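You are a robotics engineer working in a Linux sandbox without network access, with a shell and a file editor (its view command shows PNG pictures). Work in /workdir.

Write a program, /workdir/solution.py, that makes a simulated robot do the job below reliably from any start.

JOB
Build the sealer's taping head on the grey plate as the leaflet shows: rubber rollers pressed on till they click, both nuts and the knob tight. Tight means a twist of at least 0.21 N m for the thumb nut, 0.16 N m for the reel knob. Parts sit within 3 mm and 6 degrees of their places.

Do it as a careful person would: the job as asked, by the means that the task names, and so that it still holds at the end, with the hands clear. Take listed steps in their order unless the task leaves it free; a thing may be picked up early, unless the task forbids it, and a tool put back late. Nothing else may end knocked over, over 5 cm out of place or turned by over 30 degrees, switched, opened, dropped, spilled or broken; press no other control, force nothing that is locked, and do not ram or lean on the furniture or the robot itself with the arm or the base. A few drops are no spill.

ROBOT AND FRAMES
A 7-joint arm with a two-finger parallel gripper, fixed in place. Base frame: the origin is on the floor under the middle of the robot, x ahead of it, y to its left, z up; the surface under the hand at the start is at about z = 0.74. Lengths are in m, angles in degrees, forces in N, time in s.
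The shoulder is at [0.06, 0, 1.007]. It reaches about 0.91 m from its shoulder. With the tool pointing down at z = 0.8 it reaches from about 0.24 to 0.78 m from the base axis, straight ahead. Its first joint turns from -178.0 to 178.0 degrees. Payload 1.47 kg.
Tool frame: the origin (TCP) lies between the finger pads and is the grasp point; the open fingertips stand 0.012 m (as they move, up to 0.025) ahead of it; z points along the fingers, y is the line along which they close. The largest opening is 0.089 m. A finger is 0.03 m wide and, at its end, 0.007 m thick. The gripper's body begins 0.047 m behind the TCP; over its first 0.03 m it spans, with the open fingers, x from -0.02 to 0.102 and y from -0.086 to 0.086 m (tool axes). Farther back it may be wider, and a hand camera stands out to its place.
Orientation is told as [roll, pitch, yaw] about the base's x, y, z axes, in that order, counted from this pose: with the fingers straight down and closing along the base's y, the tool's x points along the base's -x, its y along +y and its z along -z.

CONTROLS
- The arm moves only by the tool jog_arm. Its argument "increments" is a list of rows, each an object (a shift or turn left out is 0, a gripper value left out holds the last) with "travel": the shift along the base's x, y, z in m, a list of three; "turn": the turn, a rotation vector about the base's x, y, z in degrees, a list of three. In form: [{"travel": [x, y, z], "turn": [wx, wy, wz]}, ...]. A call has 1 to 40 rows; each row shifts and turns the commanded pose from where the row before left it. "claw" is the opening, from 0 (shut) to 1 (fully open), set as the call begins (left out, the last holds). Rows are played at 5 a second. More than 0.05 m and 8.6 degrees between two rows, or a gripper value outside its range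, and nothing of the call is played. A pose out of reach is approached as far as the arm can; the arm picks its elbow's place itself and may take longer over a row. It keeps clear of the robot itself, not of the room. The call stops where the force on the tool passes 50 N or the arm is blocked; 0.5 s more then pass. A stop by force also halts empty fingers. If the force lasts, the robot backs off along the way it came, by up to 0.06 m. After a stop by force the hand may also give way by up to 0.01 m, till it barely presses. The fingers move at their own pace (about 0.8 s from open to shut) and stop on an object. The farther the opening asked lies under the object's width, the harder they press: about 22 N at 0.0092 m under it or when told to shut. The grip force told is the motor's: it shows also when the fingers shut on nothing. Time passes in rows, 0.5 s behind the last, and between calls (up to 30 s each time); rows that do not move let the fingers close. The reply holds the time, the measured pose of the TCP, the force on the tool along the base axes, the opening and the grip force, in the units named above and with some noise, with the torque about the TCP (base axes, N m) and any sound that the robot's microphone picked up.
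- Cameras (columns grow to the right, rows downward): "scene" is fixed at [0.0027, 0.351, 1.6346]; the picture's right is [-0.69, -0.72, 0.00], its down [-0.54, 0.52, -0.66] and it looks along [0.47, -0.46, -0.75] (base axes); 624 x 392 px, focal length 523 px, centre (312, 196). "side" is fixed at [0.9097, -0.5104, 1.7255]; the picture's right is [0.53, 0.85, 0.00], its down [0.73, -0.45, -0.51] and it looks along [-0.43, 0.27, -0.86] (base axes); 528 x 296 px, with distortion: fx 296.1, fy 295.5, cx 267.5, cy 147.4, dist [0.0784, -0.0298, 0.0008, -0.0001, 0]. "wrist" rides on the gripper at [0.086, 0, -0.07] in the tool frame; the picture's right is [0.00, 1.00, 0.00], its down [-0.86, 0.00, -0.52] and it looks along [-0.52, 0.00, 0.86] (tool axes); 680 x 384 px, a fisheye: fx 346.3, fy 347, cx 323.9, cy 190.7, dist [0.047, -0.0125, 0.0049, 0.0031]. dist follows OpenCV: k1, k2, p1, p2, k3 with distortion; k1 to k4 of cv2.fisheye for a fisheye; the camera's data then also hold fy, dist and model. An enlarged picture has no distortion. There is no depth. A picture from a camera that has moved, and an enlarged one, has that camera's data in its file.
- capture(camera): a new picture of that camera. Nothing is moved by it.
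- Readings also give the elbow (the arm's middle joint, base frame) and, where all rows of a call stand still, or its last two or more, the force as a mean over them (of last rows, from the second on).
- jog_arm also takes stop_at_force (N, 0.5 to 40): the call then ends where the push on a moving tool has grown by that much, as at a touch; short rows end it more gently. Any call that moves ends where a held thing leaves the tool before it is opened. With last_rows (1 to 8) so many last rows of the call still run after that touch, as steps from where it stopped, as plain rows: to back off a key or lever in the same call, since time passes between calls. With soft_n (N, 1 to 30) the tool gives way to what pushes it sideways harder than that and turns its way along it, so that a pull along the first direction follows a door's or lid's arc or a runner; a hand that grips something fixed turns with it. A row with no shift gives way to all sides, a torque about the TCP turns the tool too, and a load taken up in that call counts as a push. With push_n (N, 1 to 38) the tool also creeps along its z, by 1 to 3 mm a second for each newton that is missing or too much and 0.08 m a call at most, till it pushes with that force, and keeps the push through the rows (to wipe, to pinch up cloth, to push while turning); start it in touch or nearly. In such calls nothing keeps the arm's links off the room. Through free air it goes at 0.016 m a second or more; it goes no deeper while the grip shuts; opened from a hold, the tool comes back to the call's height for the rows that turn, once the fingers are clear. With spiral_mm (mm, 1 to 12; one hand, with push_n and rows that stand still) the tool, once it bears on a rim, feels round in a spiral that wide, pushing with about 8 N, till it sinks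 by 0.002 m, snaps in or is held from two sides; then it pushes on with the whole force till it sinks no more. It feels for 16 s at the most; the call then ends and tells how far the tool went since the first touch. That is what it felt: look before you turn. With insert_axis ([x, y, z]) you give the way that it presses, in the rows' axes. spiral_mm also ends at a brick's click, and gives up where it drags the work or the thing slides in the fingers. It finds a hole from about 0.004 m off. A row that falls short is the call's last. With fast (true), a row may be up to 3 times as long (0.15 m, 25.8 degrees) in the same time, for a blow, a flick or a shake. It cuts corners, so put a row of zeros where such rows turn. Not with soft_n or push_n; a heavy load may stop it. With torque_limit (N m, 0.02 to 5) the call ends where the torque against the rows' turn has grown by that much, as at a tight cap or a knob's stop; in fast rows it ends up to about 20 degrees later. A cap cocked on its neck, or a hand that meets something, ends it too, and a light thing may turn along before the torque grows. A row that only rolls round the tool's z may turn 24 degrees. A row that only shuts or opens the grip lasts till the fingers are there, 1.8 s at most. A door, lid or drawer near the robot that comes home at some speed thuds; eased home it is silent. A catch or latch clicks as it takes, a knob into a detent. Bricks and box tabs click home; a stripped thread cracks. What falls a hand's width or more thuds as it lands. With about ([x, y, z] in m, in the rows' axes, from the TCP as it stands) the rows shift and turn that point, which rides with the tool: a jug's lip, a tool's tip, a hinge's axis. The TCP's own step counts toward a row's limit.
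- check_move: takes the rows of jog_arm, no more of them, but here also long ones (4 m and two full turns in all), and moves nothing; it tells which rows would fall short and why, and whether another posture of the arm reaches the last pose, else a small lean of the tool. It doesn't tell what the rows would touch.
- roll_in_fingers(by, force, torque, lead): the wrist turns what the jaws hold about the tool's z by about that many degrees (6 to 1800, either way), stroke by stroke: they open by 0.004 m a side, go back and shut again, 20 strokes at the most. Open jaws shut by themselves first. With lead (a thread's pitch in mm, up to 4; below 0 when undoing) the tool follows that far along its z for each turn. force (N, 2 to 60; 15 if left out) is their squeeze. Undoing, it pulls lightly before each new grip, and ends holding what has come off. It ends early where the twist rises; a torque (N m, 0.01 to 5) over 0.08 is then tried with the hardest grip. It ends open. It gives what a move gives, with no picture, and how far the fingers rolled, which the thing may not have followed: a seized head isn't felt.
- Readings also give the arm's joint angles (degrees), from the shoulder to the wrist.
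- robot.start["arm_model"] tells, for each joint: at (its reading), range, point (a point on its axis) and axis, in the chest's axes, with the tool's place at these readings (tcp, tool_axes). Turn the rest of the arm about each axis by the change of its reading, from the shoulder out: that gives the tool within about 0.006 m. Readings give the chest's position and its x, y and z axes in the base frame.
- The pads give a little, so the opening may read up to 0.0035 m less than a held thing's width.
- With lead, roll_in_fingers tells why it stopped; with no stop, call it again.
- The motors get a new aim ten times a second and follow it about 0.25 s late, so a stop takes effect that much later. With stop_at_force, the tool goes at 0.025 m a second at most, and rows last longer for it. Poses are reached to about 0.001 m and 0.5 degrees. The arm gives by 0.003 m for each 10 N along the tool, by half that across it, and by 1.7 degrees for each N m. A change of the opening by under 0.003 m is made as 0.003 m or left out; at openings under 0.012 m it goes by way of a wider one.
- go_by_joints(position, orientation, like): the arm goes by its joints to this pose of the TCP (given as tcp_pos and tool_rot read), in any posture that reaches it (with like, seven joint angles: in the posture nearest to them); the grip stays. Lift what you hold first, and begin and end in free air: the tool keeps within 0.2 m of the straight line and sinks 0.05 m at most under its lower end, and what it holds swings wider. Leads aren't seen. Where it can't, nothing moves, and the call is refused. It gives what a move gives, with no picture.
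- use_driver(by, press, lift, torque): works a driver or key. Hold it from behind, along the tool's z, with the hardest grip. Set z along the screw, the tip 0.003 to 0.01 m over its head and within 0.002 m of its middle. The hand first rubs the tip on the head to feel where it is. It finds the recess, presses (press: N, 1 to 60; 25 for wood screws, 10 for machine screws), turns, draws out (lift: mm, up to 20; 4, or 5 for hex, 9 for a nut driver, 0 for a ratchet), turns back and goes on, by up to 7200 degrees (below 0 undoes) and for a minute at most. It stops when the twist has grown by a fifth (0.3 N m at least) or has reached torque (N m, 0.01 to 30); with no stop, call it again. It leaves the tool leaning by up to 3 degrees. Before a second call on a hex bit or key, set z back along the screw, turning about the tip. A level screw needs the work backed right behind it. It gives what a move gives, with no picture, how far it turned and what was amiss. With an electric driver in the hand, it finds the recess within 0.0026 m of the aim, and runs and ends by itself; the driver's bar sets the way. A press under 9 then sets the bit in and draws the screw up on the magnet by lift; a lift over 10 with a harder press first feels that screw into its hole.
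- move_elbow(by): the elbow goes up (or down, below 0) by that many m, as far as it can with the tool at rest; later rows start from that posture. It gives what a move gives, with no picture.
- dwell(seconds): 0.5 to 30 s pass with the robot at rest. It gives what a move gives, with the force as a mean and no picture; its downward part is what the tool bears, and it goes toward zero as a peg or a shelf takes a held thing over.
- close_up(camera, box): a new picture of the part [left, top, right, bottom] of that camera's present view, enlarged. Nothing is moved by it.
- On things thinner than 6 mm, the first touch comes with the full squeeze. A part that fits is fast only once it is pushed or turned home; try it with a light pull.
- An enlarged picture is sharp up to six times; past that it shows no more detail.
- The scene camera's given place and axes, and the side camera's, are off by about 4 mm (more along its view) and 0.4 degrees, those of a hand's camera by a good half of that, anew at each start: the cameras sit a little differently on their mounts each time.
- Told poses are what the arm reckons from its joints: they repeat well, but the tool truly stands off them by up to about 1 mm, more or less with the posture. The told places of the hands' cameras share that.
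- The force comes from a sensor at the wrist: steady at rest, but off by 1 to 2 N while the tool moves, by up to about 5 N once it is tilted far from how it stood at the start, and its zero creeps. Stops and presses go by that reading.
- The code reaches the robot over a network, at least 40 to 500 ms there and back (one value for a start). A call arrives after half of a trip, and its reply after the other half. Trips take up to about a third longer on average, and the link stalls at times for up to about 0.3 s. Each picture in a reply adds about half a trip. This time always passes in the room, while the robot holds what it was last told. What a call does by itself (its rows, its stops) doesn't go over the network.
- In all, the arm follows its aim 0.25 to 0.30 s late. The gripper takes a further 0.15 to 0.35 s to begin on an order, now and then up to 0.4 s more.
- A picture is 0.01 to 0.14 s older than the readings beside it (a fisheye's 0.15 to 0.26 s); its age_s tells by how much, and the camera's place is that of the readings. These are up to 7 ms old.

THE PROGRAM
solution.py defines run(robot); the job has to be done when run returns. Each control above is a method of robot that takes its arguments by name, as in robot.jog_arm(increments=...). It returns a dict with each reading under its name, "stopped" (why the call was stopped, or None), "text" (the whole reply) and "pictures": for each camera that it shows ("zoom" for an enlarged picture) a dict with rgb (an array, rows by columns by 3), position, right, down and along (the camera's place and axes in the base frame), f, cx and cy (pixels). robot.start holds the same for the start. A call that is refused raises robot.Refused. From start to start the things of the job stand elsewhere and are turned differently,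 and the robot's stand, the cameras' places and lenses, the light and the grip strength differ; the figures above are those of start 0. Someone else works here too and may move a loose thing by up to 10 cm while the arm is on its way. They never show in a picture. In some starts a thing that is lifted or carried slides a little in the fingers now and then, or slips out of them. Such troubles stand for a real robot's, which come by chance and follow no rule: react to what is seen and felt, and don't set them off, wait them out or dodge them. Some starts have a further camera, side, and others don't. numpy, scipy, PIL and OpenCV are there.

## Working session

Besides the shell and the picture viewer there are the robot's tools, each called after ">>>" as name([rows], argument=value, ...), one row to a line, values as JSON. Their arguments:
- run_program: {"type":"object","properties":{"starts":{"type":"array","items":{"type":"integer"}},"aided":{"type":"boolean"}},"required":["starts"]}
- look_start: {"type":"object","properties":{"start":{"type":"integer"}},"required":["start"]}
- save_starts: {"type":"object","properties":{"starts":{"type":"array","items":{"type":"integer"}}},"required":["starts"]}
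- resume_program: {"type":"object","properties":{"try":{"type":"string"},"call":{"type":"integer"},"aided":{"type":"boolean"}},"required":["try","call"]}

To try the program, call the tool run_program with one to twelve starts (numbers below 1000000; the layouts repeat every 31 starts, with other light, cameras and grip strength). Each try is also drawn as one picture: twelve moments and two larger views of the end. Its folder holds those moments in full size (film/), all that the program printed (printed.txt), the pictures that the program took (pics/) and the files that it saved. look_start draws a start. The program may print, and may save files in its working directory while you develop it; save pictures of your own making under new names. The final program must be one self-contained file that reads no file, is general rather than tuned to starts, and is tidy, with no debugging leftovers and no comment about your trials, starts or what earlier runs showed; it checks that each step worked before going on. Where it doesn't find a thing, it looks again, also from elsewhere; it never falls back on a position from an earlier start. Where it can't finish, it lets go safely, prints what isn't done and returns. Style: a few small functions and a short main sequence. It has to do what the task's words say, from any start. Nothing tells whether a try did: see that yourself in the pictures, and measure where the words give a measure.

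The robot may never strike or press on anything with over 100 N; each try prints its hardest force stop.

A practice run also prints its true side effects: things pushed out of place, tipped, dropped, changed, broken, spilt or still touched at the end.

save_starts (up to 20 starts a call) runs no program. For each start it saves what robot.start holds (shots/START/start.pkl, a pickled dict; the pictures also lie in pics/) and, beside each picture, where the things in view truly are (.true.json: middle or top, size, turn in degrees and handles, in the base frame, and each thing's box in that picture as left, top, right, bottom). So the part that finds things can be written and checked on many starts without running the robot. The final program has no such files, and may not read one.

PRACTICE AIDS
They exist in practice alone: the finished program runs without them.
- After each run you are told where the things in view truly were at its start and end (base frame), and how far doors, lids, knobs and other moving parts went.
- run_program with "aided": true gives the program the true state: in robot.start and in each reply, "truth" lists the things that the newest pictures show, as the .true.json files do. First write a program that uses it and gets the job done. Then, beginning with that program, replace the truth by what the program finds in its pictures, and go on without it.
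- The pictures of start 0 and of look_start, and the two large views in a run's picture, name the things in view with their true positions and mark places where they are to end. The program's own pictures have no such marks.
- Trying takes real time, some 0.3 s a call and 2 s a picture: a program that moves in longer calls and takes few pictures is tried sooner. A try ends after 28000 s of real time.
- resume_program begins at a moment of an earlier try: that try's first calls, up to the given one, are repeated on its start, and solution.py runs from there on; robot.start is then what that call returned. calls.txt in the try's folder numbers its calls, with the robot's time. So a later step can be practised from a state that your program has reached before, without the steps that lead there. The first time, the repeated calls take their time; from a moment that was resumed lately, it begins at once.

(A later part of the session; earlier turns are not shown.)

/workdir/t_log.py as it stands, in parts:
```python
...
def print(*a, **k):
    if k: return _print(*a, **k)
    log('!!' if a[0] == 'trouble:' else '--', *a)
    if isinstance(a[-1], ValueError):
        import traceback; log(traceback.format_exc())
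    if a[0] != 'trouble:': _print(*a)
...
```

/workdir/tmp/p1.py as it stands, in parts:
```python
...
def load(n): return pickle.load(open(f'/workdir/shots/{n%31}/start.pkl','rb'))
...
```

>>> run_program(starts=[371,327,324,336,332,325])

```text
start 371: the program ran to its end; ended at 1702 s after 603 calls; force stops 0; side effects: none; picture: runs/050_start371/film.png
truly, at the start (base frame, m): taping head plate middle [0.272, 0.528, 0.784], turned -1.0 degrees; long swing arm middle [-0.248, 0.418, 0.77], turned -128.0 degrees; short swing arm middle [-0.07, 0.39, 0.77], turned -12.0 degrees; knurled roller middle [-0.006, 0.528, 0.775], turned -159.0 degrees; guide roller middle [-0.079, 0.661, 0.767], turned -122.0 degrees; spacer tube middle [0.044, 0.291, 0.769], turned 121.0 degrees; spacer tube middle [0.178, 0.649, 0.769], turned -97.0 degrees; wiping brush middle [-0.08, 0.323, 0.764], turned 79.0 degrees; cover plate middle [0.121, 0.361, 0.748], turned -9.0 degrees; reel hub middle [0.525, 0.437, 0.772], turned 178.0 degrees; parcel tape roll middle [0.676, 0.523, 0.764], turned 151.0 degrees; rubber roller middle [-0.143, 0.644, 0.757], turned 49.0 degrees; rubber roller middle [0.029, 0.435, 0.757], turned -110.0 degrees; thumb nut middle [0.288, 0.322, 0.747], turned 92.0 degrees; thumb nut middle [0.385, 0.306, 0.747], turned -165.0 degrees; reel knob middle [0.508, 0.328, 0.75], turned 145.0 degrees
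truly, at the end (base frame, m): taping head plate middle [0.272, 0.527, 0.784], turned -1.0 degrees; long swing arm middle [0.151, 0.53, 0.782], turned -100.0 degrees; short swing arm middle [0.268, 0.537, 0.782], turned -78.0 degrees; knurled roller middle [0.193, 0.575, 0.779], turned 110.0 degrees; guide roller middle [0.227, 0.574, 0.779], turned 131.0 degrees; spacer tube middle [0.295, 0.572, 0.781], turned 75.0 degrees; spacer tube middle [0.125, 0.576, 0.781], turned -143.0 degrees; wiping brush middle [0.207, 0.49, 0.776], turned -1.0 degrees; cover plate middle [0.21, 0.574, 0.818], turned -1.0 degrees; reel hub middle [0.378, 0.539, 0.784], turned 178.0 degrees; parcel tape roll middle [0.377, 0.538, 0.779], turned -125.0 degrees; rubber roller middle [0.143, 0.485, 0.784], turned -90.0 degrees; rubber roller middle [0.276, 0.5, 0.784], turned -125.0 degrees; thumb nut middle [0.125, 0.576, 0.822], turned 73.0 degrees; thumb nut middle [0.295, 0.571, 0.822], turned 156.0 degrees; reel knob middle [0.377, 0.539, 0.827], turned 178.0 degrees
nut: it turns too hard, or the strokes slip, at about 0.30 N m
nut: the twist at the wrist rose to the torque asked for
rubber roller: no click
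rubber roller: clicked
rubber roller: clicked
knob: the twist at the wrist rose to the torque asked for
the taping head is built

start 327: the program ran to its end; ended at 3243 s after 1647 calls; force stops 0; side effects: head brush on the floor; picture: runs/050_start327/film.png
truly, at the start (base frame, m): taping head plate middle [0.493, -0.201, 0.784], turned -88.0 degrees; long swing arm middle [0.361, 0.202, 0.77], turned 144.0 degrees; short swing arm middle [0.405, 0.001, 0.77], turned 178.0 degrees; knurled roller middle [0.588, -0.003, 0.775], turned -144.0 degrees; guide roller middle [0.558, 0.297, 0.767], turned -40.0 degrees; spacer tube middle [0.32, 0.128, 0.769], turned 132.0 degrees; spacer tube middle [0.465, 0.152, 0.769], turned -136.0 degrees; wiping brush middle [0.314, 0.015, 0.764], turned 34.0 degrees; cover plate middle [0.32, -0.303, 0.748], turned 82.0 degrees; reel hub middle [0.521, -0.493, 0.772], turned -17.0 degrees; parcel tape roll middle [0.578, -0.681, 0.764], turned 81.0 degrees; rubber roller middle [0.502, 0.281, 0.757], turned -168.0 degrees; rubber roller middle [0.338, -0.122, 0.757], turned 36.0 degrees; thumb nut middle [0.635, -0.282, 0.747], turned -2.0 degrees; thumb nut middle [0.414, -0.637, 0.747], turned 176.0 degrees; reel knob middle [0.299, -0.503, 0.75], turned 129.0 degrees
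truly, at the end (base frame, m): taping head plate middle [0.493, -0.201, 0.784], turned -88.0 degrees; long swing arm middle [0.489, -0.08, 0.782], turned 173.0 degrees; short swing arm middle [0.502, -0.197, 0.782], turned -165.0 degrees; knurled roller middle [0.535, -0.12, 0.779], turned 68.0 degrees; guide roller middle [0.537, -0.154, 0.779], turned -158.0 degrees; spacer tube middle [0.539, -0.222, 0.781], turned -1.0 degrees; spacer tube middle [0.533, -0.052, 0.781], turned 92.0 degrees; wiping brush middle [0.367, -0.473, 0.017], turned -38.0 degrees; cover plate middle [0.537, -0.137, 0.818], turned 92.0 degrees; reel hub middle [0.521, -0.493, 0.772], turned -17.0 degrees; parcel tape roll middle [0.578, -0.681, 0.764], turned 81.0 degrees; rubber roller middle [0.443, -0.075, 0.784], turned 16.0 degrees; rubber roller middle [0.467, -0.207, 0.784], turned 63.0 degrees; thumb nut middle [0.533, -0.052, 0.822], turned 90.0 degrees; thumb nut middle [0.539, -0.222, 0.822], turned -166.0 degrees; reel knob middle [0.299, -0.503, 0.75], turned 129.0 degrees
trouble: the part has slipped out of the fingers
trouble: stopped in row 3: the force on the tool changed by as much as was asked; the commanded pose now lies on the row's line, as far along as the tool got
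nut: the twist at the wrist rose to the torque asked for
nut: the twist at the wrist rose to the torque asked for
trouble: the part has slipped out of the fingers
rubber roller: clicked
rubber roller: no click
rubber roller: clicked
trouble: the part has slipped out of the fingers
not done: brush, hub, tape, knob

start 324: the program ran to its end; ended at 1709 s after 680 calls; force stops 0; side effects: none; picture: runs/050_start324/film.png
truly, at the start (base frame, m): taping head plate middle [0.553, 0.245, 0.784], turned -43.0 degrees; long swing arm middle [0.455, 0.646, 0.77], turned 110.0 degrees; short swing arm middle [0.218, 0.615, 0.77], turned 153.0 degrees; knurled roller middle [0.226, 0.301, 0.767], turned -19.0 degrees; guide roller middle [0.389, 0.488, 0.775], turned -68.0 degrees; spacer tube middle [0.393, 0.224, 0.769], turned 46.0 degrees; spacer tube middle [0.27, 0.361, 0.769], turned -68.0 degrees; wiping brush middle [0.122, 0.356, 0.764], turned -84.0 degrees; cover plate middle [0.444, 0.089, 0.748], turned -34.0 degrees; reel hub middle [0.75, 0.07, 0.772], turned -151.0 degrees; parcel tape roll middle [0.677, -0.128, 0.764], turned 46.0 degrees; rubber roller middle [0.157, 0.421, 0.757], turned 3.0 degrees; rubber roller middle [0.332, 0.244, 0.757], turned 59.0 degrees; thumb nut middle [0.535, -0.064, 0.747], turned -160.0 degrees; thumb nut middle [0.832, 0.18, 0.747], turned -113.0 degrees; reel knob middle [0.844, -0.018, 0.75], turned -159.0 degrees
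truly, at the end (base frame, m): taping head plate middle [0.553, 0.245, 0.784], turned -43.0 degrees; long swing arm middle [0.464, 0.327, 0.782], turned -142.0 degrees; short swing arm middle [0.557, 0.254, 0.782], turned -119.0 degrees; knurled roller middle [0.525, 0.332, 0.779], turned -122.0 degrees; guide roller middle [0.549, 0.309, 0.779], turned -170.0 degrees; spacer tube middle [0.475, 0.378, 0.781], turned -27.0 degrees; spacer tube middle [0.6, 0.263, 0.781], turned -155.0 degrees; wiping brush middle [0.481, 0.261, 0.776], turned -43.0 degrees; cover plate middle [0.538, 0.321, 0.818], turned -43.0 degrees; reel hub middle [0.64, 0.184, 0.784], turned -133.0 degrees; parcel tape roll middle [0.641, 0.184, 0.779], turned 122.0 degrees; rubber roller middle [0.428, 0.299, 0.784], turned -161.0 degrees; rubber roller middle [0.539, 0.222, 0.784], turned 39.0 degrees; thumb nut middle [0.599, 0.263, 0.822], turned -145.0 degrees; thumb nut middle [0.475, 0.378, 0.822], turned -140.0 degrees; reel knob middle [0.64, 0.184, 0.827], turned -134.0 degrees
trouble: the part has slipped out of the fingers
nut: the twist at the wrist rose to the torque asked for
nut: the twist at the wrist rose to the torque asked for
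trouble: the part has slipped out of the fingers
rubber roller: clicked
rubber roller: no click
rubber roller: clicked
knob: the twist at the wrist rose to the torque asked for
the taping head is built

start 336: the program ran to its end; ended at 2189 s after 918 calls; force stops 0; side effects: none; picture: runs/050_start336/film.png
truly, at the start (base frame, m): taping head plate middle [0.6, 0.217, 0.784], turned 136.0 degrees; long swing arm middle [0.235, 0.443, 0.77], turned 20.0 degrees; short swing arm middle [0.513, 0.66, 0.77], turned 28.0 degrees; knurled roller middle [0.609, 0.443, 0.767], turned -104.0 degrees; guide roller middle [0.438, 0.495, 0.775], turned -64.0 degrees; spacer tube middle [0.676, 0.366, 0.769], turned 49.0 degrees; spacer tube middle [0.237, 0.318, 0.769], turned 69.0 degrees; wiping brush middle [0.283, 0.285, 0.764], turned -58.0 degrees; cover plate middle [0.481, 0.123, 0.748], turned -27.0 degrees; reel hub middle [0.879, 0.048, 0.772], turned 20.0 degrees; parcel tape roll middle [0.92, -0.151, 0.764], turned 163.0 degrees; rubber roller middle [0.143, 0.376, 0.757], turned 117.0 degrees; rubber roller middle [0.321, 0.411, 0.757], turned -108.0 degrees; thumb nut middle [0.754, 0.021, 0.747], turned -13.0 degrees; thumb nut middle [0.689, -0.038, 0.747], turned 104.0 degrees; reel knob middle [0.768, -0.084, 0.75], turned -72.0 degrees
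truly, at the end (base frame, m): taping head plate middle [0.598, 0.216, 0.784], turned 136.0 degrees; long swing arm middle [0.686, 0.132, 0.782], turned 36.0 degrees; short swing arm middle [0.595, 0.206, 0.782], turned 57.0 degrees; knurled roller middle [0.625, 0.128, 0.779], turned 165.0 degrees; guide roller middle [0.6, 0.151, 0.779], turned -168.0 degrees; spacer tube middle [0.674, 0.081, 0.781], turned -10.0 degrees; spacer tube middle [0.551, 0.199, 0.781], turned 10.0 degrees; wiping brush middle [0.671, 0.199, 0.776], turned 137.0 degrees; cover plate middle [0.613, 0.14, 0.818], turned -44.0 degrees; reel hub middle [0.512, 0.278, 0.784], turned 46.0 degrees; parcel tape roll middle [0.513, 0.277, 0.779], turned -14.0 degrees; rubber roller middle [0.723, 0.159, 0.784], turned -89.0 degrees; rubber roller middle [0.615, 0.237, 0.784], turned -86.0 degrees; thumb nut middle [0.674, 0.081, 0.822], turned -10.0 degrees; thumb nut middle [0.551, 0.198, 0.822], turned 103.0 degrees; reel knob middle [0.512, 0.277, 0.827], turned -33.0 degrees
trouble: the part has slipped out of the fingers
nut: it turns too hard, or the strokes slip, at about 0.29 N m
nut: it turns too hard, or the strokes slip, at about 0.29 N m
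rubber roller: no click
rubber roller: clicked
rubber roller: no click
rubber roller: clicked
trouble: stopped in row 3: the force on the tool changed by as much as was asked; the commanded pose now lies on the row's line, as far along as the tool got
trouble: the part has slipped out of the fingers
trouble: the knob sits askew in the fingers
knob: the twist at the wrist rose to the torque asked for
the taping head is built

start 332: the program ran to its end; ended at 1801 s after 700 calls; force stops 0; side effects: none; picture: runs/050_start332/film.png
truly, at the start (base frame, m): taping head plate middle [0.437, -0.247, 0.784], turned -94.0 degrees; long swing arm middle [0.338, 0.228, 0.77], turned -150.0 degrees; short swing arm middle [0.463, 0.193, 0.77], turned 10.0 degrees; knurled roller middle [0.396, 0.096, 0.751], turned -91.0 degrees; guide roller middle [0.508, 0.086, 0.775], turned 39.0 degrees; spacer tube middle [0.563, -0.23, 0.769], turned -99.0 degrees; spacer tube middle [0.256, -0.036, 0.769], turned 66.0 degrees; wiping brush middle [0.609, 0.029, 0.764], turned 116.0 degrees; cover plate middle [0.265, -0.258, 0.748], turned 66.0 degrees; reel hub middle [0.362, -0.676, 0.772], turned 60.0 degrees; parcel tape roll middle [0.262, -0.482, 0.764], turned 86.0 degrees; rubber roller middle [0.607, -0.094, 0.757], turned 104.0 degrees; rubber roller middle [0.588, 0.17, 0.757], turned -72.0 degrees; thumb nut middle [0.531, -0.47, 0.747], turned 29.0 degrees; thumb nut middle [0.296, -0.576, 0.747], turned 167.0 degrees; reel knob middle [0.382, -0.515, 0.75], turned -160.0 degrees
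truly, at the end (base frame, m): taping head plate middle [0.436, -0.246, 0.784], turned -94.0 degrees; long swing arm middle [0.446, -0.126, 0.782], turned 167.0 degrees; short swing arm middle [0.446, -0.244, 0.782], turned -171.0 degrees; knurled roller middle [0.488, -0.17, 0.779], turned -12.0 degrees; guide roller middle [0.485, -0.204, 0.779], turned -55.0 degrees; spacer tube middle [0.493, -0.103, 0.781], turned -148.0 degrees; spacer tube middle [0.48, -0.272, 0.781], turned 17.0 degrees; wiping brush middle [0.404, -0.18, 0.776], turned -94.0 degrees; cover plate middle [0.487, -0.188, 0.818], turned 86.0 degrees; reel hub middle [0.444, -0.353, 0.784], turned 86.0 degrees; parcel tape roll middle [0.444, -0.353, 0.779], turned 7.0 degrees; rubber roller middle [0.401, -0.116, 0.784], turned 154.0 degrees; rubber roller middle [0.41, -0.25, 0.784], turned -138.0 degrees; thumb nut middle [0.492, -0.102, 0.822], turned 21.0 degrees; thumb nut middle [0.48, -0.272, 0.822], turned -172.0 degrees; reel knob middle [0.444, -0.352, 0.827], turned -142.0 degrees
trouble: the cover is not where it was
nut: it turns too hard, or the strokes slip, at about 0.31 N m
nut: the twist at the wrist rose to the torque asked for
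rubber roller: clicked
rubber roller: no click
rubber roller: clicked
knob: the twist at the wrist rose to the torque asked for
the taping head is built

start 325: the program ran to its end; ended at 2761 s after 1161 calls; force stops 0; side effects: none; picture: runs/050_start325/film.png
truly, at the start (base frame, m): taping head plate middle [0.539, 0.161, 0.784], turned 133.0 degrees; long swing arm middle [0.261, 0.602, 0.77], turned 134.0 degrees; short swing arm middle [0.293, 0.272, 0.77], turned 147.0 degrees; knurled roller middle [0.554, 0.331, 0.767], turned 53.0 degrees; guide roller middle [0.17, 0.446, 0.767], turned -179.0 degrees; spacer tube middle [0.454, 0.522, 0.748], turned -46.0 degrees; spacer tube middle [0.632, 0.263, 0.769], turned 41.0 degrees; wiping brush middle [0.231, 0.391, 0.764], turned -122.0 degrees; cover plate middle [0.712, 0.266, 0.748], turned -40.0 degrees; reel hub middle [0.797, -0.002, 0.772], turned -62.0 degrees; parcel tape roll middle [0.926, -0.096, 0.764], turned 71.0 degrees; rubber roller middle [0.369, 0.462, 0.765], turned 175.0 degrees; rubber roller middle [0.385, 0.091, 0.757], turned 168.0 degrees; thumb nut middle [0.619, -0.117, 0.747], turned 122.0 degrees; thumb nut middle [0.858, 0.18, 0.747], turned 55.0 degrees; reel knob middle [0.7, -0.085, 0.75], turned 173.0 degrees
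truly, at the end (base frame, m): taping head plate middle [0.538, 0.16, 0.784], turned 132.0 degrees; long swing arm middle [0.621, 0.07, 0.782], turned 32.0 degrees; short swing arm middle [0.535, 0.15, 0.782], turned 54.0 degrees; knurled roller middle [0.559, 0.07, 0.779], turned -25.0 degrees; guide roller middle [0.535, 0.096, 0.779], turned 73.0 degrees; spacer tube middle [0.49, 0.146, 0.781], turned -170.0 degrees; spacer tube middle [0.605, 0.02, 0.781], turned -52.0 degrees; wiping brush middle [0.231, 0.391, 0.764], turned -122.0 degrees; cover plate middle [0.548, 0.083, 0.818], turned -48.0 degrees; reel hub middle [0.797, -0.002, 0.772], turned -62.0 degrees; parcel tape roll middle [0.926, -0.096, 0.764], turned 71.0 degrees; rubber roller middle [0.561, 0.835, 0.757], turned -136.0 degrees; rubber roller middle [0.385, 0.091, 0.757], turned 168.0 degrees; thumb nut middle [0.604, 0.02, 0.822], turned 123.0 degrees; thumb nut middle [0.49, 0.146, 0.822], turned 19.0 degrees; reel knob middle [0.7, -0.085, 0.75], turned 173.0 degrees
trouble: the part has slipped out of the fingers
trouble: the nut sits askew in the fingers
nut: it turns too hard, or the strokes slip, at about 0.27 N m
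trouble: the nut sits askew in the fingers
nut: the twist at the wrist rose to the torque asked for
trouble: the part has slipped out of the fingers
rubber roller: no click
trouble: the part has slipped out of the fingers
trouble: there is no room to take the red roller
trouble: there is no room to take the red roller
trouble: there is no room to take the red roller
trouble: there is no room to take the red roller
trouble: there is no room to take the red roller
trouble: there is no room to take the red roller
not done: red roller, black roller, brush, hub, tape, knob
```

View /workdir/runs/050_start327/film.png

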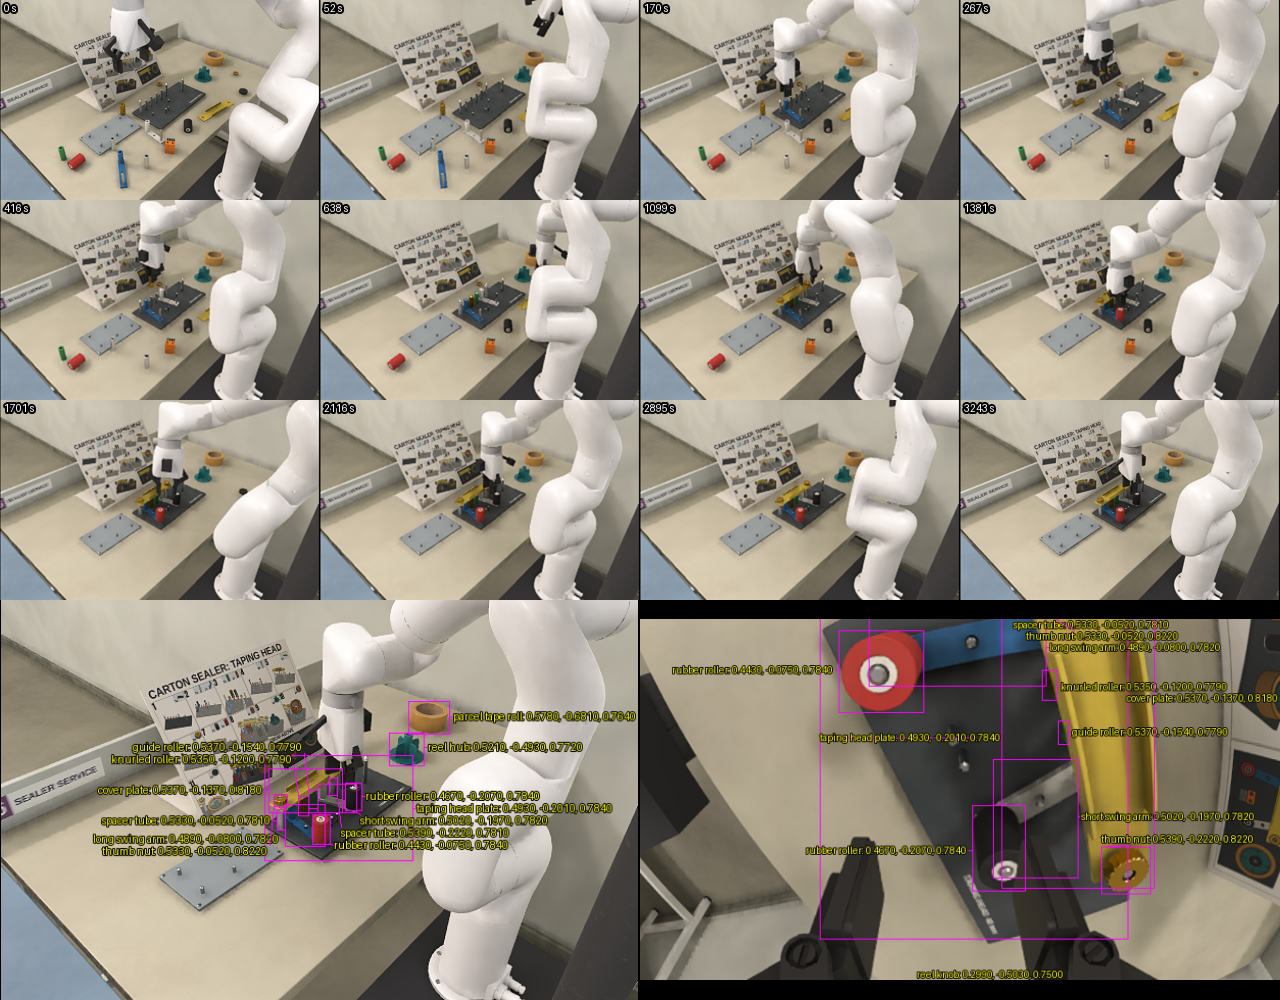

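View /workdir/runs/050_start325/film.png

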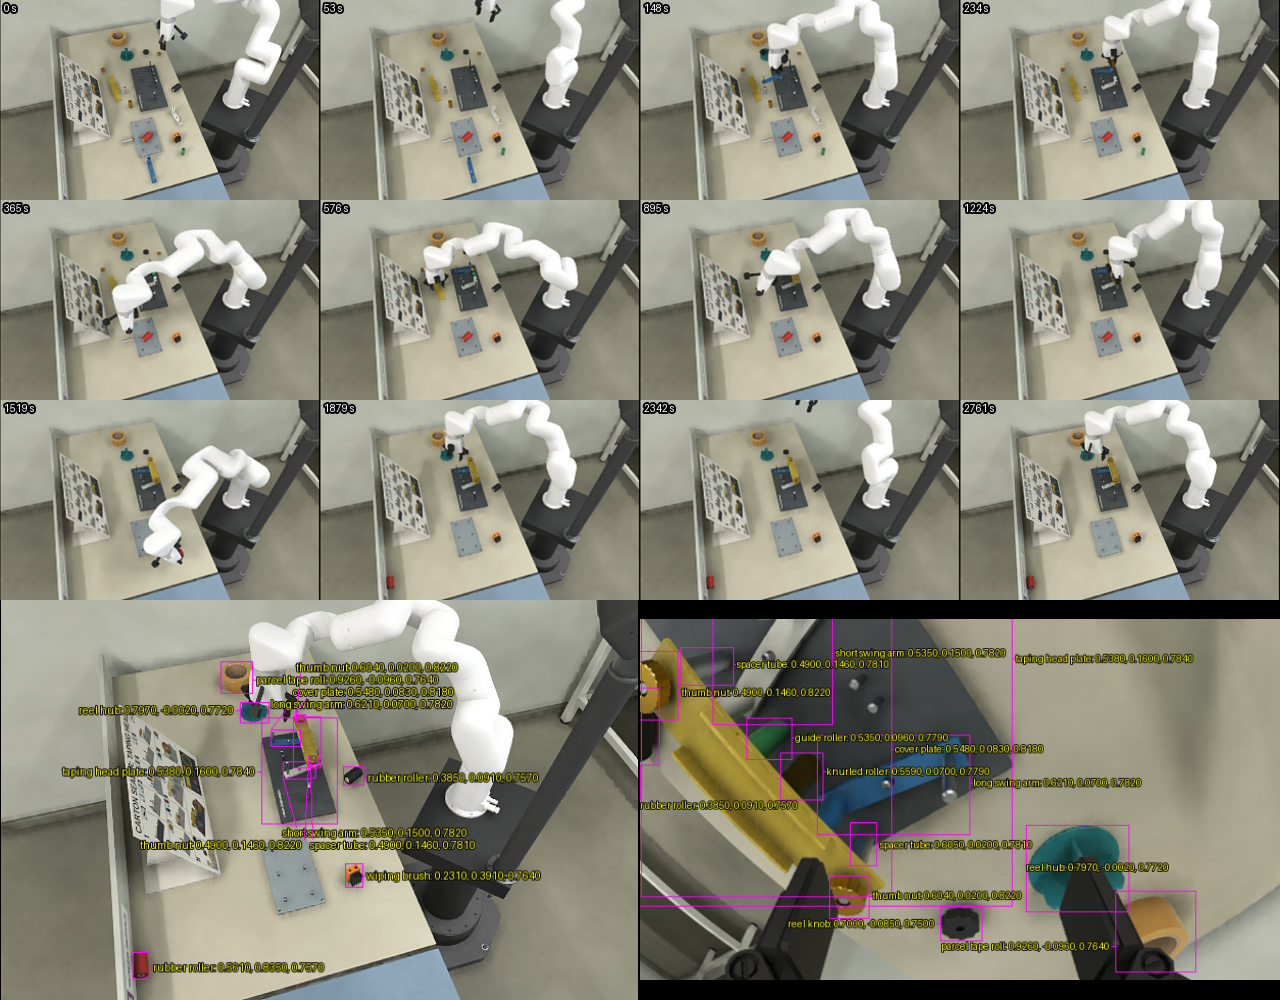

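```bash
cd /workdir; python3 - <<'E'
import glob, json, re, numpy as np
for s,(a,b) in ((327,(560,860)),(325,(560,900))):
    print(s)
    for f in sorted(glob.glob(f'runs/050_start{s}/pics/*.json'), key=lambda f:int(re.findall(r'/(\d+)_',f)[-1])):
        n=int(re.findall(r'/(\d+)_',f)[-1])
        if a<=n<=b: print(f.split('/')[-1][:-5], np.round(json.load(open(f))['position'],2), end=' | ')
    print()
E
```

```text
327
568_zoom [ 0.38 -0.52  0.93] | 577_zoom [ 0.44 -0.62  0.94] | 580_zoom [ 0.44 -0.62  0.86] | 592_zoom [ 0.53 -0.08  0.95] | 603_zoom [ 0.53 -0.09  0.96] | 606_zoom [ 0.34 -0.22  0.96] | 609_zoom [ 0.41 -0.06  0.96] | 613_zoom [ 0.42 -0.22  0.87] | 616_zoom [ 0.42 -0.22  0.79] | 628_zoom [ 0.38 -0.52  0.93] | 638_zoom [ 0.44 -0.62  0.94] | 641_zoom [ 0.44 -0.62  0.86] | 651_zoom [ 0.55 -0.23  0.95] | 661_zoom [ 0.55 -0.23  0.96] | 666_zoom [ 0.45 -0.23  0.98] | 669_zoom [ 0.45 -0.23  0.9 ] | 683_zoom [ 0.45 -0.56  0.83] | 692_zoom [ 0.38 -0.43  0.96] | 695_zoom [ 0.38 -0.43  0.88] | 714_zoom [0.49 0.26 0.84] | 723_zoom [0.45 0.24 0.94] | 726_zoom [0.45 0.24 0.86] | 738_zoom [ 0.55 -0.23  0.95] | 748_zoom [ 0.55 -0.23  0.96] | 752_zoom [ 0.36 -0.06  0.92] | 755_zoom [ 0.36 -0.06  0.84] | 765_wrist [ 0.58 -0.31  1.16] | 768_wrist [ 0.63 -0.19  1.16] | 771_wrist [ 0.66 -0.07  1.16] | 774_wrist [0.66 0.06 1.16] | 777_wrist [0.63 0.18 1.16] | 780_wrist [0.58 0.3  1.16] | 783_zoom [ 0.42 -0.22  0.96] | 786_zoom [ 0.48 -0.06  0.96] | 789_wrist [ 0.22 -0.51  1.16] | 792_wrist [ 0.33 -0.46  1.16] | 795_wrist [ 0.42 -0.4   1.16] | 798_wrist [ 0.49 -0.31  1.16] | 801_wrist [ 0.55 -0.22  1.16] | 804_wrist [ 0.58 -0.11  1.16] | 807_wrist [0.59 0.   1.16] | 810_wrist [0.58 0.11 1.16] | 813_wrist [0.55 0.22 1.16] | 816_wrist [0.49 0.31 1.16] | 819_wrist [0.41 0.4  1.16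] | 822_wrist [0.32 0.46 1.16] | 825_wrist [0.22 0.51 1.16] | 828_wrist [0.11 0.53 1.16] | 832_zoom [ 0.42 -0.22  0.96] | 835_zoom [ 0.48 -0.06  0.96] | 838_wrist [ 0.21 -0.46  1.16] | 841_wrist [ 0.31 -0.42  1.16] | 844_wrist [ 0.39 -0.36  1.16] | 847_wrist [ 0.45 -0.28  1.16] | 850_wrist [ 0.5  -0.19  1.16] | 853_wrist [ 0.53 -0.1   1.16] | 856_wrist [0.54 0.01 1.16] | 859_wrist [0.53 0.11 1.16] | 
325
563_zoom [0.28 0.66 0.94] | 566_zoom [0.28 0.65 0.86] | 579_zoom [0.74 0.1  0.95] | 590_zoom [0.74 0.1  0.96] | 595_zoom [0.66 0.12 0.98] | 598_zoom [0.66 0.12 0.9 ] | 617_zoom [0.24 0.58 0.83] | 625_zoom [0.11 0.38 0.87] | 628_zoom [0.11 0.38 0.79] | 642_zoom [0.24 0.54 0.93] | 651_zoom [0.28 0.66 0.94] | 654_zoom [0.28 0.66 0.86] | 664_wrist [0.14 0.43 1.16] | 667_wrist [0.23 0.4  1.16] | 670_wrist [0.3  0.36 1.16] | 673_wrist [0.37 0.3  1.16] | 676_zoom [0.46 0.51 0.96] | 679_zoom [0.31 0.59 0.96] | 682_wrist [0.42 0.48 1.16] | 685_wrist [0.31 0.55 1.16] | 688_wrist [0.19 0.59 1.16] | 692_zoom [0.46 0.51 0.96] | 695_zoom [0.31 0.6  0.96] | 699_wrist [0.37 0.43 1.16] | 702_wrist [0.28 0.49 1.16] | 705_wrist [0.17 0.52 1.16] | 708_zoom [0.67 0.01 0.96] | 711_zoom [0.64 0.18 0.96] | 715_wrist [-0.19  0.42  1.16] | 718_wrist [-0.1   0.46  1.16] | 721_wrist [0.   0.48 1.16] | 724_wrist [0.1  0.48 1.16] | 728_wrist [0.2  0.46 1.16] | 731_wrist [0.3  0.42 1.16] | 734_wrist [0.38 0.36 1.16] | 737_wrist [0.45 0.29 1.16] | 740_wrist [0.5  0.2  1.16] | 743_wrist [0.53 0.11 1.16] | 746_wrist [0.54 0.01 1.16] | 749_wrist [ 0.53 -0.09  1.16] | 752_wrist [ 0.5  -0.19  1.16] | 755_zoom [0.46 0.51 0.96] | 758_zoom [0.31 0.59 0.96] | 761_wrist [0.39 0.46 1.16] | 764_wrist [0.29 0.51 1.16] | 767_wrist [0.18 0.55 1.16] | 771_zoom [0.67 0.01 0.96] | 774_zoom [0.65 0.18 0.96] | 778_wrist [-0.17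  0.37  1.16] | 781_wrist [-0.08  0.41  1.16] | 784_wrist [0.   0.43 1.16] | 787_wrist [0.09 0.43 1.16] | 790_wrist [0.18 0.42 1.16] | 793_wrist [0.27 0.38 1.16] | 796_wrist [0.34 0.33 1.16] | 799_wrist [0.4  0.26 1.16] | 802_wrist [0.45 0.19 1.16] | 805_wrist [0.48 0.1  1.16] | 808_wrist [0.49 0.01 1.16] | 811_wrist [ 0.49 -0.08  1.16] | 814_wrist [ 0.46 -0.17  1.16] | 817_zoom [0.47 0.5  0.96] | 820_zoom [0.32 0.59 0.96] | 823_zoom [0.46 0.51 0.96] | 826_zoom [0.31 0.59 0.96] | 830_wrist [0.42 0.48 1.16] | 833_wrist [0.31 0.55 1.16] | 836_wrist [0.19 0.59 1.16] | 839_zoom [0.67 0.01 0.96] | 842_zoom [0.65 0.18 0.96] | 846_wrist [-0.21  0.46  1.16] | 849_wrist [-0.11  0.51  1.16] | 852_wrist [0.   0.53 1.16] | 855_wrist [0.11 0.53 1.16] | 858_wrist [0.22 0.51 1.16] | 861_wrist [0.33 0.46 1.16] | 864_wrist [0.42 0.4  1.16] | 867_wrist [0.49 0.31 1.16] | 870_wrist [0.55 0.22 1.16] | 873_wrist [0.58 0.11 1.16] | 876_wrist [0.59 0.   1.16] | 879_wrist [ 0.58 -0.11  1.16] | 882_wrist [ 0.55 -0.21  1.16] | 885_zoom [0.46 0.51 0.96] | 888_zoom [0.31 0.6  0.96] | 891_zoom [0.46 0.51 0.96] | 895_zoom [0.31 0.6  0.96] | 898_wrist [0.34 0.4  1.16] | 
```

>>> run_program(starts=[407,408,409,410,411,413])

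```text
start 407: the program ran to its end; ended at 2091 s after 927 calls; force stops 0; side effects: none; picture: runs/051_start407/film.png
truly, at the start (base frame, m): taping head plate middle [0.493, -0.208, 0.784], turned -94.0 degrees; long swing arm middle [0.432, 0.256, 0.77], turned 52.0 degrees; short swing arm middle [0.322, -0.146, 0.77], turned 138.0 degrees; knurled roller middle [0.614, -0.138, 0.767], turned -123.0 degrees; guide roller middle [0.643, 0.028, 0.767], turned -44.0 degrees; spacer tube middle [0.533, 0.264, 0.769], turned 134.0 degrees; spacer tube middle [0.438, 0.009, 0.769], turned -178.0 degrees; wiping brush middle [0.707, 0.132, 0.764], turned 23.0 degrees; cover plate middle [0.31, -0.311, 0.748], turned -81.0 degrees; reel hub middle [0.482, -0.457, 0.772], turned 56.0 degrees; parcel tape roll middle [0.587, -0.611, 0.764], turned 113.0 degrees; rubber roller middle [0.364, 0.048, 0.757], turned 67.0 degrees; rubber roller middle [0.41, 0.145, 0.757], turned -34.0 degrees; thumb nut middle [0.359, -0.507, 0.747], turned 153.0 degrees; thumb nut middle [0.362, -0.6, 0.747], turned -64.0 degrees; reel knob middle [0.468, -0.628, 0.75], turned 127.0 degrees
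truly, at the end (base frame, m): taping head plate middle [0.492, -0.208, 0.784], turned -94.0 degrees; long swing arm middle [0.5, -0.087, 0.782], turned 168.0 degrees; short swing arm middle [0.502, -0.205, 0.782], turned -170.0 degrees; knurled roller middle [0.543, -0.131, 0.779], turned 158.0 degrees; guide roller middle [0.54, -0.164, 0.779], turned 161.0 degrees; spacer tube middle [0.536, -0.233, 0.781], turned -5.0 degrees; spacer tube middle [0.547, -0.063, 0.781], turned 58.0 degrees; wiping brush middle [0.459, -0.142, 0.776], turned -93.0 degrees; cover plate middle [0.542, -0.149, 0.818], turned -94.0 degrees; reel hub middle [0.5, -0.314, 0.784], turned 86.0 degrees; parcel tape roll middle [0.501, -0.315, 0.779], turned 31.0 degrees; rubber roller middle [0.455, -0.077, 0.784], turned -98.0 degrees; rubber roller middle [0.466, -0.211, 0.784], turned 58.0 degrees; thumb nut middle [0.546, -0.063, 0.822], turned -24.0 degrees; thumb nut middle [0.536, -0.233, 0.822], turned -57.0 degrees; reel knob middle [0.501, -0.314, 0.827], turned 160.0 degrees
trouble: the nut sits askew in the fingers
trouble: the part has slipped out of the fingers
trouble: the nut sits askew in the fingers
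trouble: the nut sits askew in the fingers
nut: the twist at the wrist rose to the torque asked for
nut: the twist at the wrist rose to the torque asked for
rubber roller: no click
rubber roller: clicked
trouble: the part has slipped out of the fingers
rubber roller: clicked
knob: the twist at the wrist rose to the torque asked for
the taping head is built

start 408: the program ran to its end; ended at 2023 s after 779 calls; force stops 0; side effects: none; picture: runs/051_start408/film.png
truly, at the start (base frame, m): taping head plate middle [0.555, 0.32, 0.784], turned -44.0 degrees; long swing arm middle [0.292, 0.406, 0.77], turned -32.0 degrees; short swing arm middle [0.179, 0.39, 0.77], turned -24.0 degrees; knurled roller middle [0.569, 0.483, 0.767], turned -178.0 degrees; guide roller middle [0.199, 0.615, 0.767], turned 14.0 degrees; spacer tube middle [0.608, 0.457, 0.769], turned 145.0 degrees; spacer tube middle [0.34, 0.337, 0.769], turned 26.0 degrees; wiping brush middle [0.282, 0.325, 0.764], turned -52.0 degrees; cover plate middle [0.462, 0.166, 0.748], turned -9.0 degrees; reel hub middle [0.727, 0.108, 0.772], turned -173.0 degrees; parcel tape roll middle [0.928, 0.115, 0.764], turned -55.0 degrees; rubber roller middle [0.209, 0.504, 0.757], turned 103.0 degrees; rubber roller middle [0.361, 0.63, 0.765], turned -80.0 degrees; thumb nut middle [0.813, -0.025, 0.747], turned 80.0 degrees; thumb nut middle [0.621, -0.041, 0.747], turned 58.0 degrees; reel knob middle [0.89, -0.047, 0.75], turned -147.0 degrees
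truly, at the end (base frame, m): taping head plate middle [0.554, 0.319, 0.784], turned -44.0 degrees; long swing arm middle [0.468, 0.403, 0.782], turned -142.0 degrees; short swing arm middle [0.559, 0.328, 0.782], turned -120.0 degrees; knurled roller middle [0.529, 0.407, 0.779], turned 153.0 degrees; guide roller middle [0.553, 0.384, 0.779], turned -90.0 degrees; spacer tube middle [0.48, 0.454, 0.781], turned 176.0 degrees; spacer tube middle [0.601, 0.336, 0.781], turned 12.0 degrees; wiping brush middle [0.483, 0.336, 0.776], turned -44.0 degrees; cover plate middle [0.541, 0.395, 0.818], turned -44.0 degrees; reel hub middle [0.641, 0.256, 0.784], turned -134.0 degrees; parcel tape roll middle [0.64, 0.257, 0.779], turned -97.0 degrees; rubber roller middle [0.431, 0.375, 0.784], turned 75.0 degrees; rubber roller middle [0.54, 0.296, 0.784], turned 53.0 degrees; thumb nut middle [0.601, 0.336, 0.822], turned 77.0 degrees; thumb nut middle [0.479, 0.454, 0.822], turned 103.0 degrees; reel knob middle [0.64, 0.257, 0.827], turned -141.0 degrees
nut: the twist at the wrist rose to the torque asked for
nut: the twist at the wrist rose to the torque asked for
rubber roller: no click
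rubber roller: clicked
trouble: stopped in row 3: the force on the tool changed by as much as was asked; the commanded pose now lies on the row's line, as far along as the tool got
rubber roller: no click
rubber roller: clicked
knob: the twist at the wrist rose to the torque asked for
the taping head is built

start 409: the program ran to its end; ended at 1587 s after 540 calls; force stops 0; side effects: none; picture: runs/051_start409/film.png
truly, at the start (base frame, m): taping head plate middle [0.431, -0.21, 0.784], turned -91.0 degrees; long swing arm middle [0.296, 0.092, 0.77], turned -58.0 degrees; short swing arm middle [0.282, 0.3, 0.77], turned 44.0 degrees; knurled roller middle [0.582, -0.01, 0.767], turned -130.0 degrees; guide roller middle [0.409, 0.265, 0.767], turned -67.0 degrees; spacer tube middle [0.371, 0.043, 0.769], turned 104.0 degrees; spacer tube middle [0.573, -0.245, 0.769], turned -145.0 degrees; wiping brush middle [0.275, -0.049, 0.764], turned 17.0 degrees; cover plate middle [0.297, -0.21, 0.748], turned -85.0 degrees; reel hub middle [0.451, -0.474, 0.772], turned -130.0 degrees; parcel tape roll middle [0.423, -0.648, 0.764], turned -113.0 degrees; rubber roller middle [0.503, 0.132, 0.765], turned -70.0 degrees; rubber roller middle [0.607, 0.091, 0.757], turned 123.0 degrees; thumb nut middle [0.552, -0.321, 0.747], turned -153.0 degrees; thumb nut middle [0.298, -0.515, 0.747], turned 98.0 degrees; reel knob middle [0.275, -0.402, 0.75], turned -41.0 degrees
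truly, at the end (base frame, m): taping head plate middle [0.431, -0.209, 0.784], turned -90.0 degrees; long swing arm middle [0.431, -0.088, 0.782], turned 171.0 degrees; short swing arm middle [0.44, -0.206, 0.782], turned -167.0 degrees; knurled roller middle [0.476, -0.129, 0.779], turned 155.0 degrees; guide roller middle [0.476, -0.163, 0.779], turned 158.0 degrees; spacer tube middle [0.475, -0.232, 0.781], turned 6.0 degrees; spacer tube middle [0.477, -0.062, 0.781], turned -145.0 degrees; wiping brush middle [0.393, -0.144, 0.776], turned -90.0 degrees; cover plate middle [0.476, -0.147, 0.818], turned -90.0 degrees; reel hub middle [0.446, -0.315, 0.784], turned -91.0 degrees; parcel tape roll middle [0.446, -0.315, 0.779], turned -21.0 degrees; rubber roller middle [0.386, -0.081, 0.784], turned -24.0 degrees; rubber roller middle [0.404, -0.214, 0.784], turned 177.0 degrees; thumb nut middle [0.476, -0.062, 0.822], turned -110.0 degrees; thumb nut middle [0.475, -0.232, 0.822], turned 109.0 degrees; reel knob middle [0.445, -0.314, 0.827], turned -20.0 degrees
nut: it turns too hard, or the strokes slip, at about 0.30 N m
nut: it turns too hard, or the strokes slip, at about 0.29 N m
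rubber roller: clicked
rubber roller: clicked
knob: the twist at the wrist rose to the torque asked for
the taping head is built

start 410: the program ran to its end; ended at 1947 s after 737 calls; force stops 0; side effects: none; picture: runs/051_start410/film.png
truly, at the start (base frame, m): taping head plate middle [0.445, 0.257, 0.784], turned -44.0 degrees; long swing arm middle [0.092, 0.646, 0.77], turned -135.0 degrees; short swing arm middle [0.267, 0.393, 0.77], turned -121.0 degrees; knurled roller middle [0.165, 0.4, 0.767], turned 105.0 degrees; guide roller middle [0.203, 0.483, 0.767], turned 92.0 degrees; spacer tube middle [0.111, 0.417, 0.769], turned 81.0 degrees; spacer tube middle [0.283, 0.706, 0.769], turned 133.0 degrees; wiping brush middle [0.355, 0.678, 0.764], turned -73.0 degrees; cover plate middle [0.373, 0.117, 0.748], turned -33.0 degrees; reel hub middle [0.725, 0.157, 0.772], turned -116.0 degrees; parcel tape roll middle [0.845, 0.002, 0.764], turned -137.0 degrees; rubber roller middle [0.453, 0.443, 0.757], turned -30.0 degrees; rubber roller middle [0.554, 0.352, 0.757], turned 50.0 degrees; thumb nut middle [0.634, 0.268, 0.747], turned 35.0 degrees; thumb nut middle [0.768, -0.112, 0.747], turned 71.0 degrees; reel knob middle [0.682, 0.004, 0.75], turned -148.0 degrees
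truly, at the end (base frame, m): taping head plate middle [0.444, 0.256, 0.784], turned -44.0 degrees; long swing arm middle [0.358, 0.341, 0.782], turned -143.0 degrees; short swing arm middle [0.448, 0.266, 0.782], turned -122.0 degrees; knurled roller middle [0.418, 0.344, 0.779], turned -15.0 degrees; guide roller middle [0.443, 0.321, 0.779], turned -12.0 degrees; spacer tube middle [0.37, 0.392, 0.781], turned 52.0 degrees; spacer tube middle [0.492, 0.273, 0.781], turned 29.0 degrees; wiping brush middle [0.372, 0.274, 0.776], turned -44.0 degrees; cover plate middle [0.431, 0.333, 0.818], turned -44.0 degrees; reel hub middle [0.531, 0.194, 0.784], turned -134.0 degrees; parcel tape roll middle [0.531, 0.194, 0.779], turned -49.0 degrees; rubber roller middle [0.321, 0.313, 0.784], turned -50.0 degrees; rubber roller middle [0.428, 0.235, 0.784], turned 115.0 degrees; thumb nut middle [0.37, 0.392, 0.822], turned 62.0 degrees; thumb nut middle [0.491, 0.273, 0.822], turned 55.0 degrees; reel knob middle [0.53, 0.194, 0.827], turned -126.0 degrees
nut: the twist at the wrist rose to the torque asked for
nut: the twist at the wrist rose to the torque asked for
rubber roller: no click
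rubber roller: clicked
rubber roller: no click
rubber roller: clicked
knob: the twist at the wrist rose to the torque asked for
the taping head is built

start 411: the program ran to its end; ended at 2043 s after 789 calls; force stops 0; side effects: none; picture: runs/051_start411/film.png
truly, at the start (base frame, m): taping head plate middle [0.533, 0.352, 0.784], turned -61.0 degrees; long swing arm middle [0.292, 0.811, 0.77], turned 100.0 degrees; short swing arm middle [0.098, 0.489, 0.77], turned 98.0 degrees; knurled roller middle [0.211, 0.369, 0.767], turned -172.0 degrees; guide roller middle [0.184, 0.59, 0.767], turned -40.0 degrees; spacer tube middle [0.115, 0.398, 0.769], turned 150.0 degrees; spacer tube middle [0.372, 0.612, 0.777], turned -14.0 degrees; wiping brush middle [0.3, 0.429, 0.764], turned 70.0 degrees; cover plate middle [0.378, 0.23, 0.748], turned 153.0 degrees; reel hub middle [0.659, 0.118, 0.772], turned 144.0 degrees; parcel tape roll middle [0.868, 0.032, 0.764], turned -53.0 degrees; rubber roller middle [0.413, 0.702, 0.757], turned -100.0 degrees; rubber roller middle [0.206, 0.752, 0.757], turned -89.0 degrees; thumb nut middle [0.72, 0.211, 0.747], turned -114.0 degrees; thumb nut middle [0.525, 0.127, 0.747], turned -163.0 degrees; reel knob middle [0.549, 0.037, 0.75], turned -137.0 degrees
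truly, at the end (base frame, m): taping head plate middle [0.533, 0.351, 0.784], turned -61.0 degrees; long swing arm middle [0.475, 0.458, 0.782], turned -161.0 degrees; short swing arm middle [0.539, 0.359, 0.782], turned -139.0 degrees; knurled roller middle [0.534, 0.444, 0.779], turned -143.0 degrees; guide roller middle [0.55, 0.413, 0.779], turned 3.0 degrees; spacer tube middle [0.583, 0.354, 0.781], turned 179.0 degrees; spacer tube middle [0.501, 0.502, 0.781], turned -15.0 degrees; wiping brush middle [0.469, 0.39, 0.776], turned -61.0 degrees; cover plate middle [0.543, 0.428, 0.818], turned -62.0 degrees; reel hub middle [0.596, 0.266, 0.784], turned 118.0 degrees; parcel tape roll middle [0.597, 0.265, 0.779], turned -100.0 degrees; rubber roller middle [0.431, 0.443, 0.784], turned -115.0 degrees; rubber roller middle [0.511, 0.335, 0.784], turned 143.0 degrees; thumb nut middle [0.501, 0.503, 0.822], turned -89.0 degrees; thumb nut middle [0.583, 0.354, 0.822], turned -133.0 degrees; reel knob middle [0.596, 0.266, 0.826], turned -108.0 degrees
nut: it turns too hard, or the strokes slip, at about 0.29 N m
nut: it turns too hard, or the strokes slip, at about 0.28 N m
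rubber roller: clicked
rubber roller: no click
rubber roller: clicked
knob: the twist at the wrist rose to the torque asked for
the taping head is built

start 413: the program ran to its end; ended at 3016 s after 1192 calls; force stops 0; side effects: none; picture: runs/051_start413/film.png
truly, at the start (base frame, m): taping head plate middle [0.43, -0.347, 0.784], turned -90.0 degrees; long swing arm middle [0.615, 0.148, 0.77], turned 64.0 degrees; short swing arm middle [0.3, 0.07, 0.77], turned -82.0 degrees; knurled roller middle [0.48, 0.155, 0.767], turned 136.0 degrees; guide roller middle [0.551, -0.307, 0.767], turned 20.0 degrees; spacer tube middle [0.317, -0.026, 0.769], turned 107.0 degrees; spacer tube middle [0.628, -0.212, 0.769], turned 57.0 degrees; wiping brush middle [0.355, 0.027, 0.764], turned -69.0 degrees; cover plate middle [0.272, -0.164, 0.748], turned 81.0 degrees; reel hub middle [0.593, -0.419, 0.772], turned 95.0 degrees; parcel tape roll middle [0.503, -0.695, 0.764], turned 154.0 degrees; rubber roller middle [0.429, -0.131, 0.757], turned 90.0 degrees; rubber roller middle [0.687, 0.045, 0.757], turned 162.0 degrees; thumb nut middle [0.294, -0.439, 0.747], turned -16.0 degrees; thumb nut middle [0.278, -0.382, 0.747], turned -121.0 degrees; reel knob middle [0.327, -0.631, 0.75], turned 179.0 degrees
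truly, at the end (base frame, m): taping head plate middle [0.428, -0.346, 0.784], turned -89.0 degrees; long swing arm middle [0.427, -0.226, 0.782], turned 172.0 degrees; short swing arm middle [0.438, -0.343, 0.782], turned -166.0 degrees; knurled roller middle [0.473, -0.266, 0.779], turned -52.0 degrees; guide roller middle [0.473, -0.3, 0.779], turned -40.0 degrees; spacer tube middle [0.474, -0.368, 0.781], turned 134.0 degrees; spacer tube middle [0.472, -0.198, 0.781], turned 72.0 degrees; wiping brush middle [0.39, -0.282, 0.776], turned -90.0 degrees; cover plate middle [0.473, -0.283, 0.818], turned 90.0 degrees; reel hub middle [0.444, -0.452, 0.784], turned 90.0 degrees; parcel tape roll middle [0.445, -0.451, 0.779], turned 121.0 degrees; rubber roller middle [0.381, -0.219, 0.784], turned -50.0 degrees; rubber roller middle [0.402, -0.352, 0.784], turned 16.0 degrees; thumb nut middle [0.473, -0.368, 0.822], turned -1.0 degrees; thumb nut middle [0.471, -0.198, 0.822], turned -109.0 degrees; reel knob middle [0.444, -0.451, 0.827], turned -157.0 degrees
trouble: the part has slipped out of the fingers
trouble: the part has slipped out of the fingers
trouble: the part has slipped out of the fingers
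trouble: the part has slipped out of the fingers
trouble: the part has slipped out of the fingers
nut: it turns too hard, or the strokes slip, at about 0.30 N m
nut: the twist at the wrist rose to the torque asked for
rubber roller: no click
trouble: the part has slipped out of the fingers
trouble: the part has slipped out of the fingers
trouble: the part has slipped out of the fingers
trouble: the part has slipped out of the fingers
rubber roller: clicked
rubber roller: no click
trouble: the part has slipped out of the fingers
rubber roller: clicked
trouble: something is in the way on the table
knob: the twist at the wrist rose to the torque asked for
the taping head is built
```

```bash
cd /workdir && md5sum solution.py runs/049_start309/solution.py runs/051_start413/solution.py && for d in runs/049_* runs/050_* runs/051_*; do echo "$d slips $(grep -c slipped $d/printed.txt) touch $(grep -c -E 'force on the tool changed|in the way' $d/printed.txt) clicks $(grep -c ': clicked' $d/printed.txt) | $(tail -n1 $d/printed.txt)"; done; echo; grep -n -i -E "open\(|pickle|truth|debug|start [0-9]|trial|TODO" solution.py; grep -n "#" solution.py | grep -v -- "-----"; wc -l solution.py
```

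```text
d3b8f6681723df19b6d0abc64a303894  solution.py
d3b8f6681723df19b6d0abc64a303894  runs/049_start309/solution.py
d3b8f6681723df19b6d0abc64a303894  runs/051_start413/solution.py
runs/049_start309 slips 0 touch 0 clicks 2 | the taping head is built
runs/049_start311 slips 0 touch 0 clicks 2 | the taping head is built
runs/049_start313 slips 1 touch 0 clicks 2 | the taping head is built
runs/049_start319 slips 0 touch 0 clicks 2 | the taping head is built
runs/049_start321 slips 3 touch 0 clicks 2 | the taping head is built
runs/049_start340 slips 0 touch 0 clicks 2 | the taping head is built
runs/050_start324 slips 2 touch 0 clicks 2 | the taping head is built
runs/050_start325 slips 3 touch 0 clicks 0 | not done: red roller, black roller, brush, hub, tape, knob
runs/050_start327 slips 3 touch 1 clicks 2 | not done: brush, hub, tape, knob
runs/050_start332 slips 0 touch 0 clicks 2 | the taping head is built
runs/050_start336 slips 2 touch 1 clicks 2 | the taping head is built
runs/050_start371 slips 0 touch 0 clicks 2 | the taping head is built
runs/051_start407 slips 2 touch 0 clicks 2 | the taping head is built
runs/051_start408 slips 0 touch 1 clicks 2 | the taping head is built
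runs/051_start409 slips 0 touch 0 clicks 2 | the taping head is built
runs/051_start410 slips 0 touch 0 clicks 2 | the taping head is built
runs/051_start411 slips 0 touch 0 clicks 2 | the taping head is built
runs/051_start413 slips 10 touch 1 clicks 2 | the taping head is built

429:POLISHED = (-.12, -.02, .06)  # a lying spacer: lighter or darker than the table by what it mirrors, but always bluer
685:MAST = fill([cyl(-112, 170, 35, 740, 1500)], 0.02)  # on the robot's stand
686:CLEAR_OF_MAST = 105  # beyond this bearing the robot has to swing its elbow round the mast
1059:LIKELY = 1.05  # the least score of a place that is worth going to
1275:PARTLY = 0.33  # the share of its edges that a picture must bear out of a thing that is half covered
1578 solution.py
```

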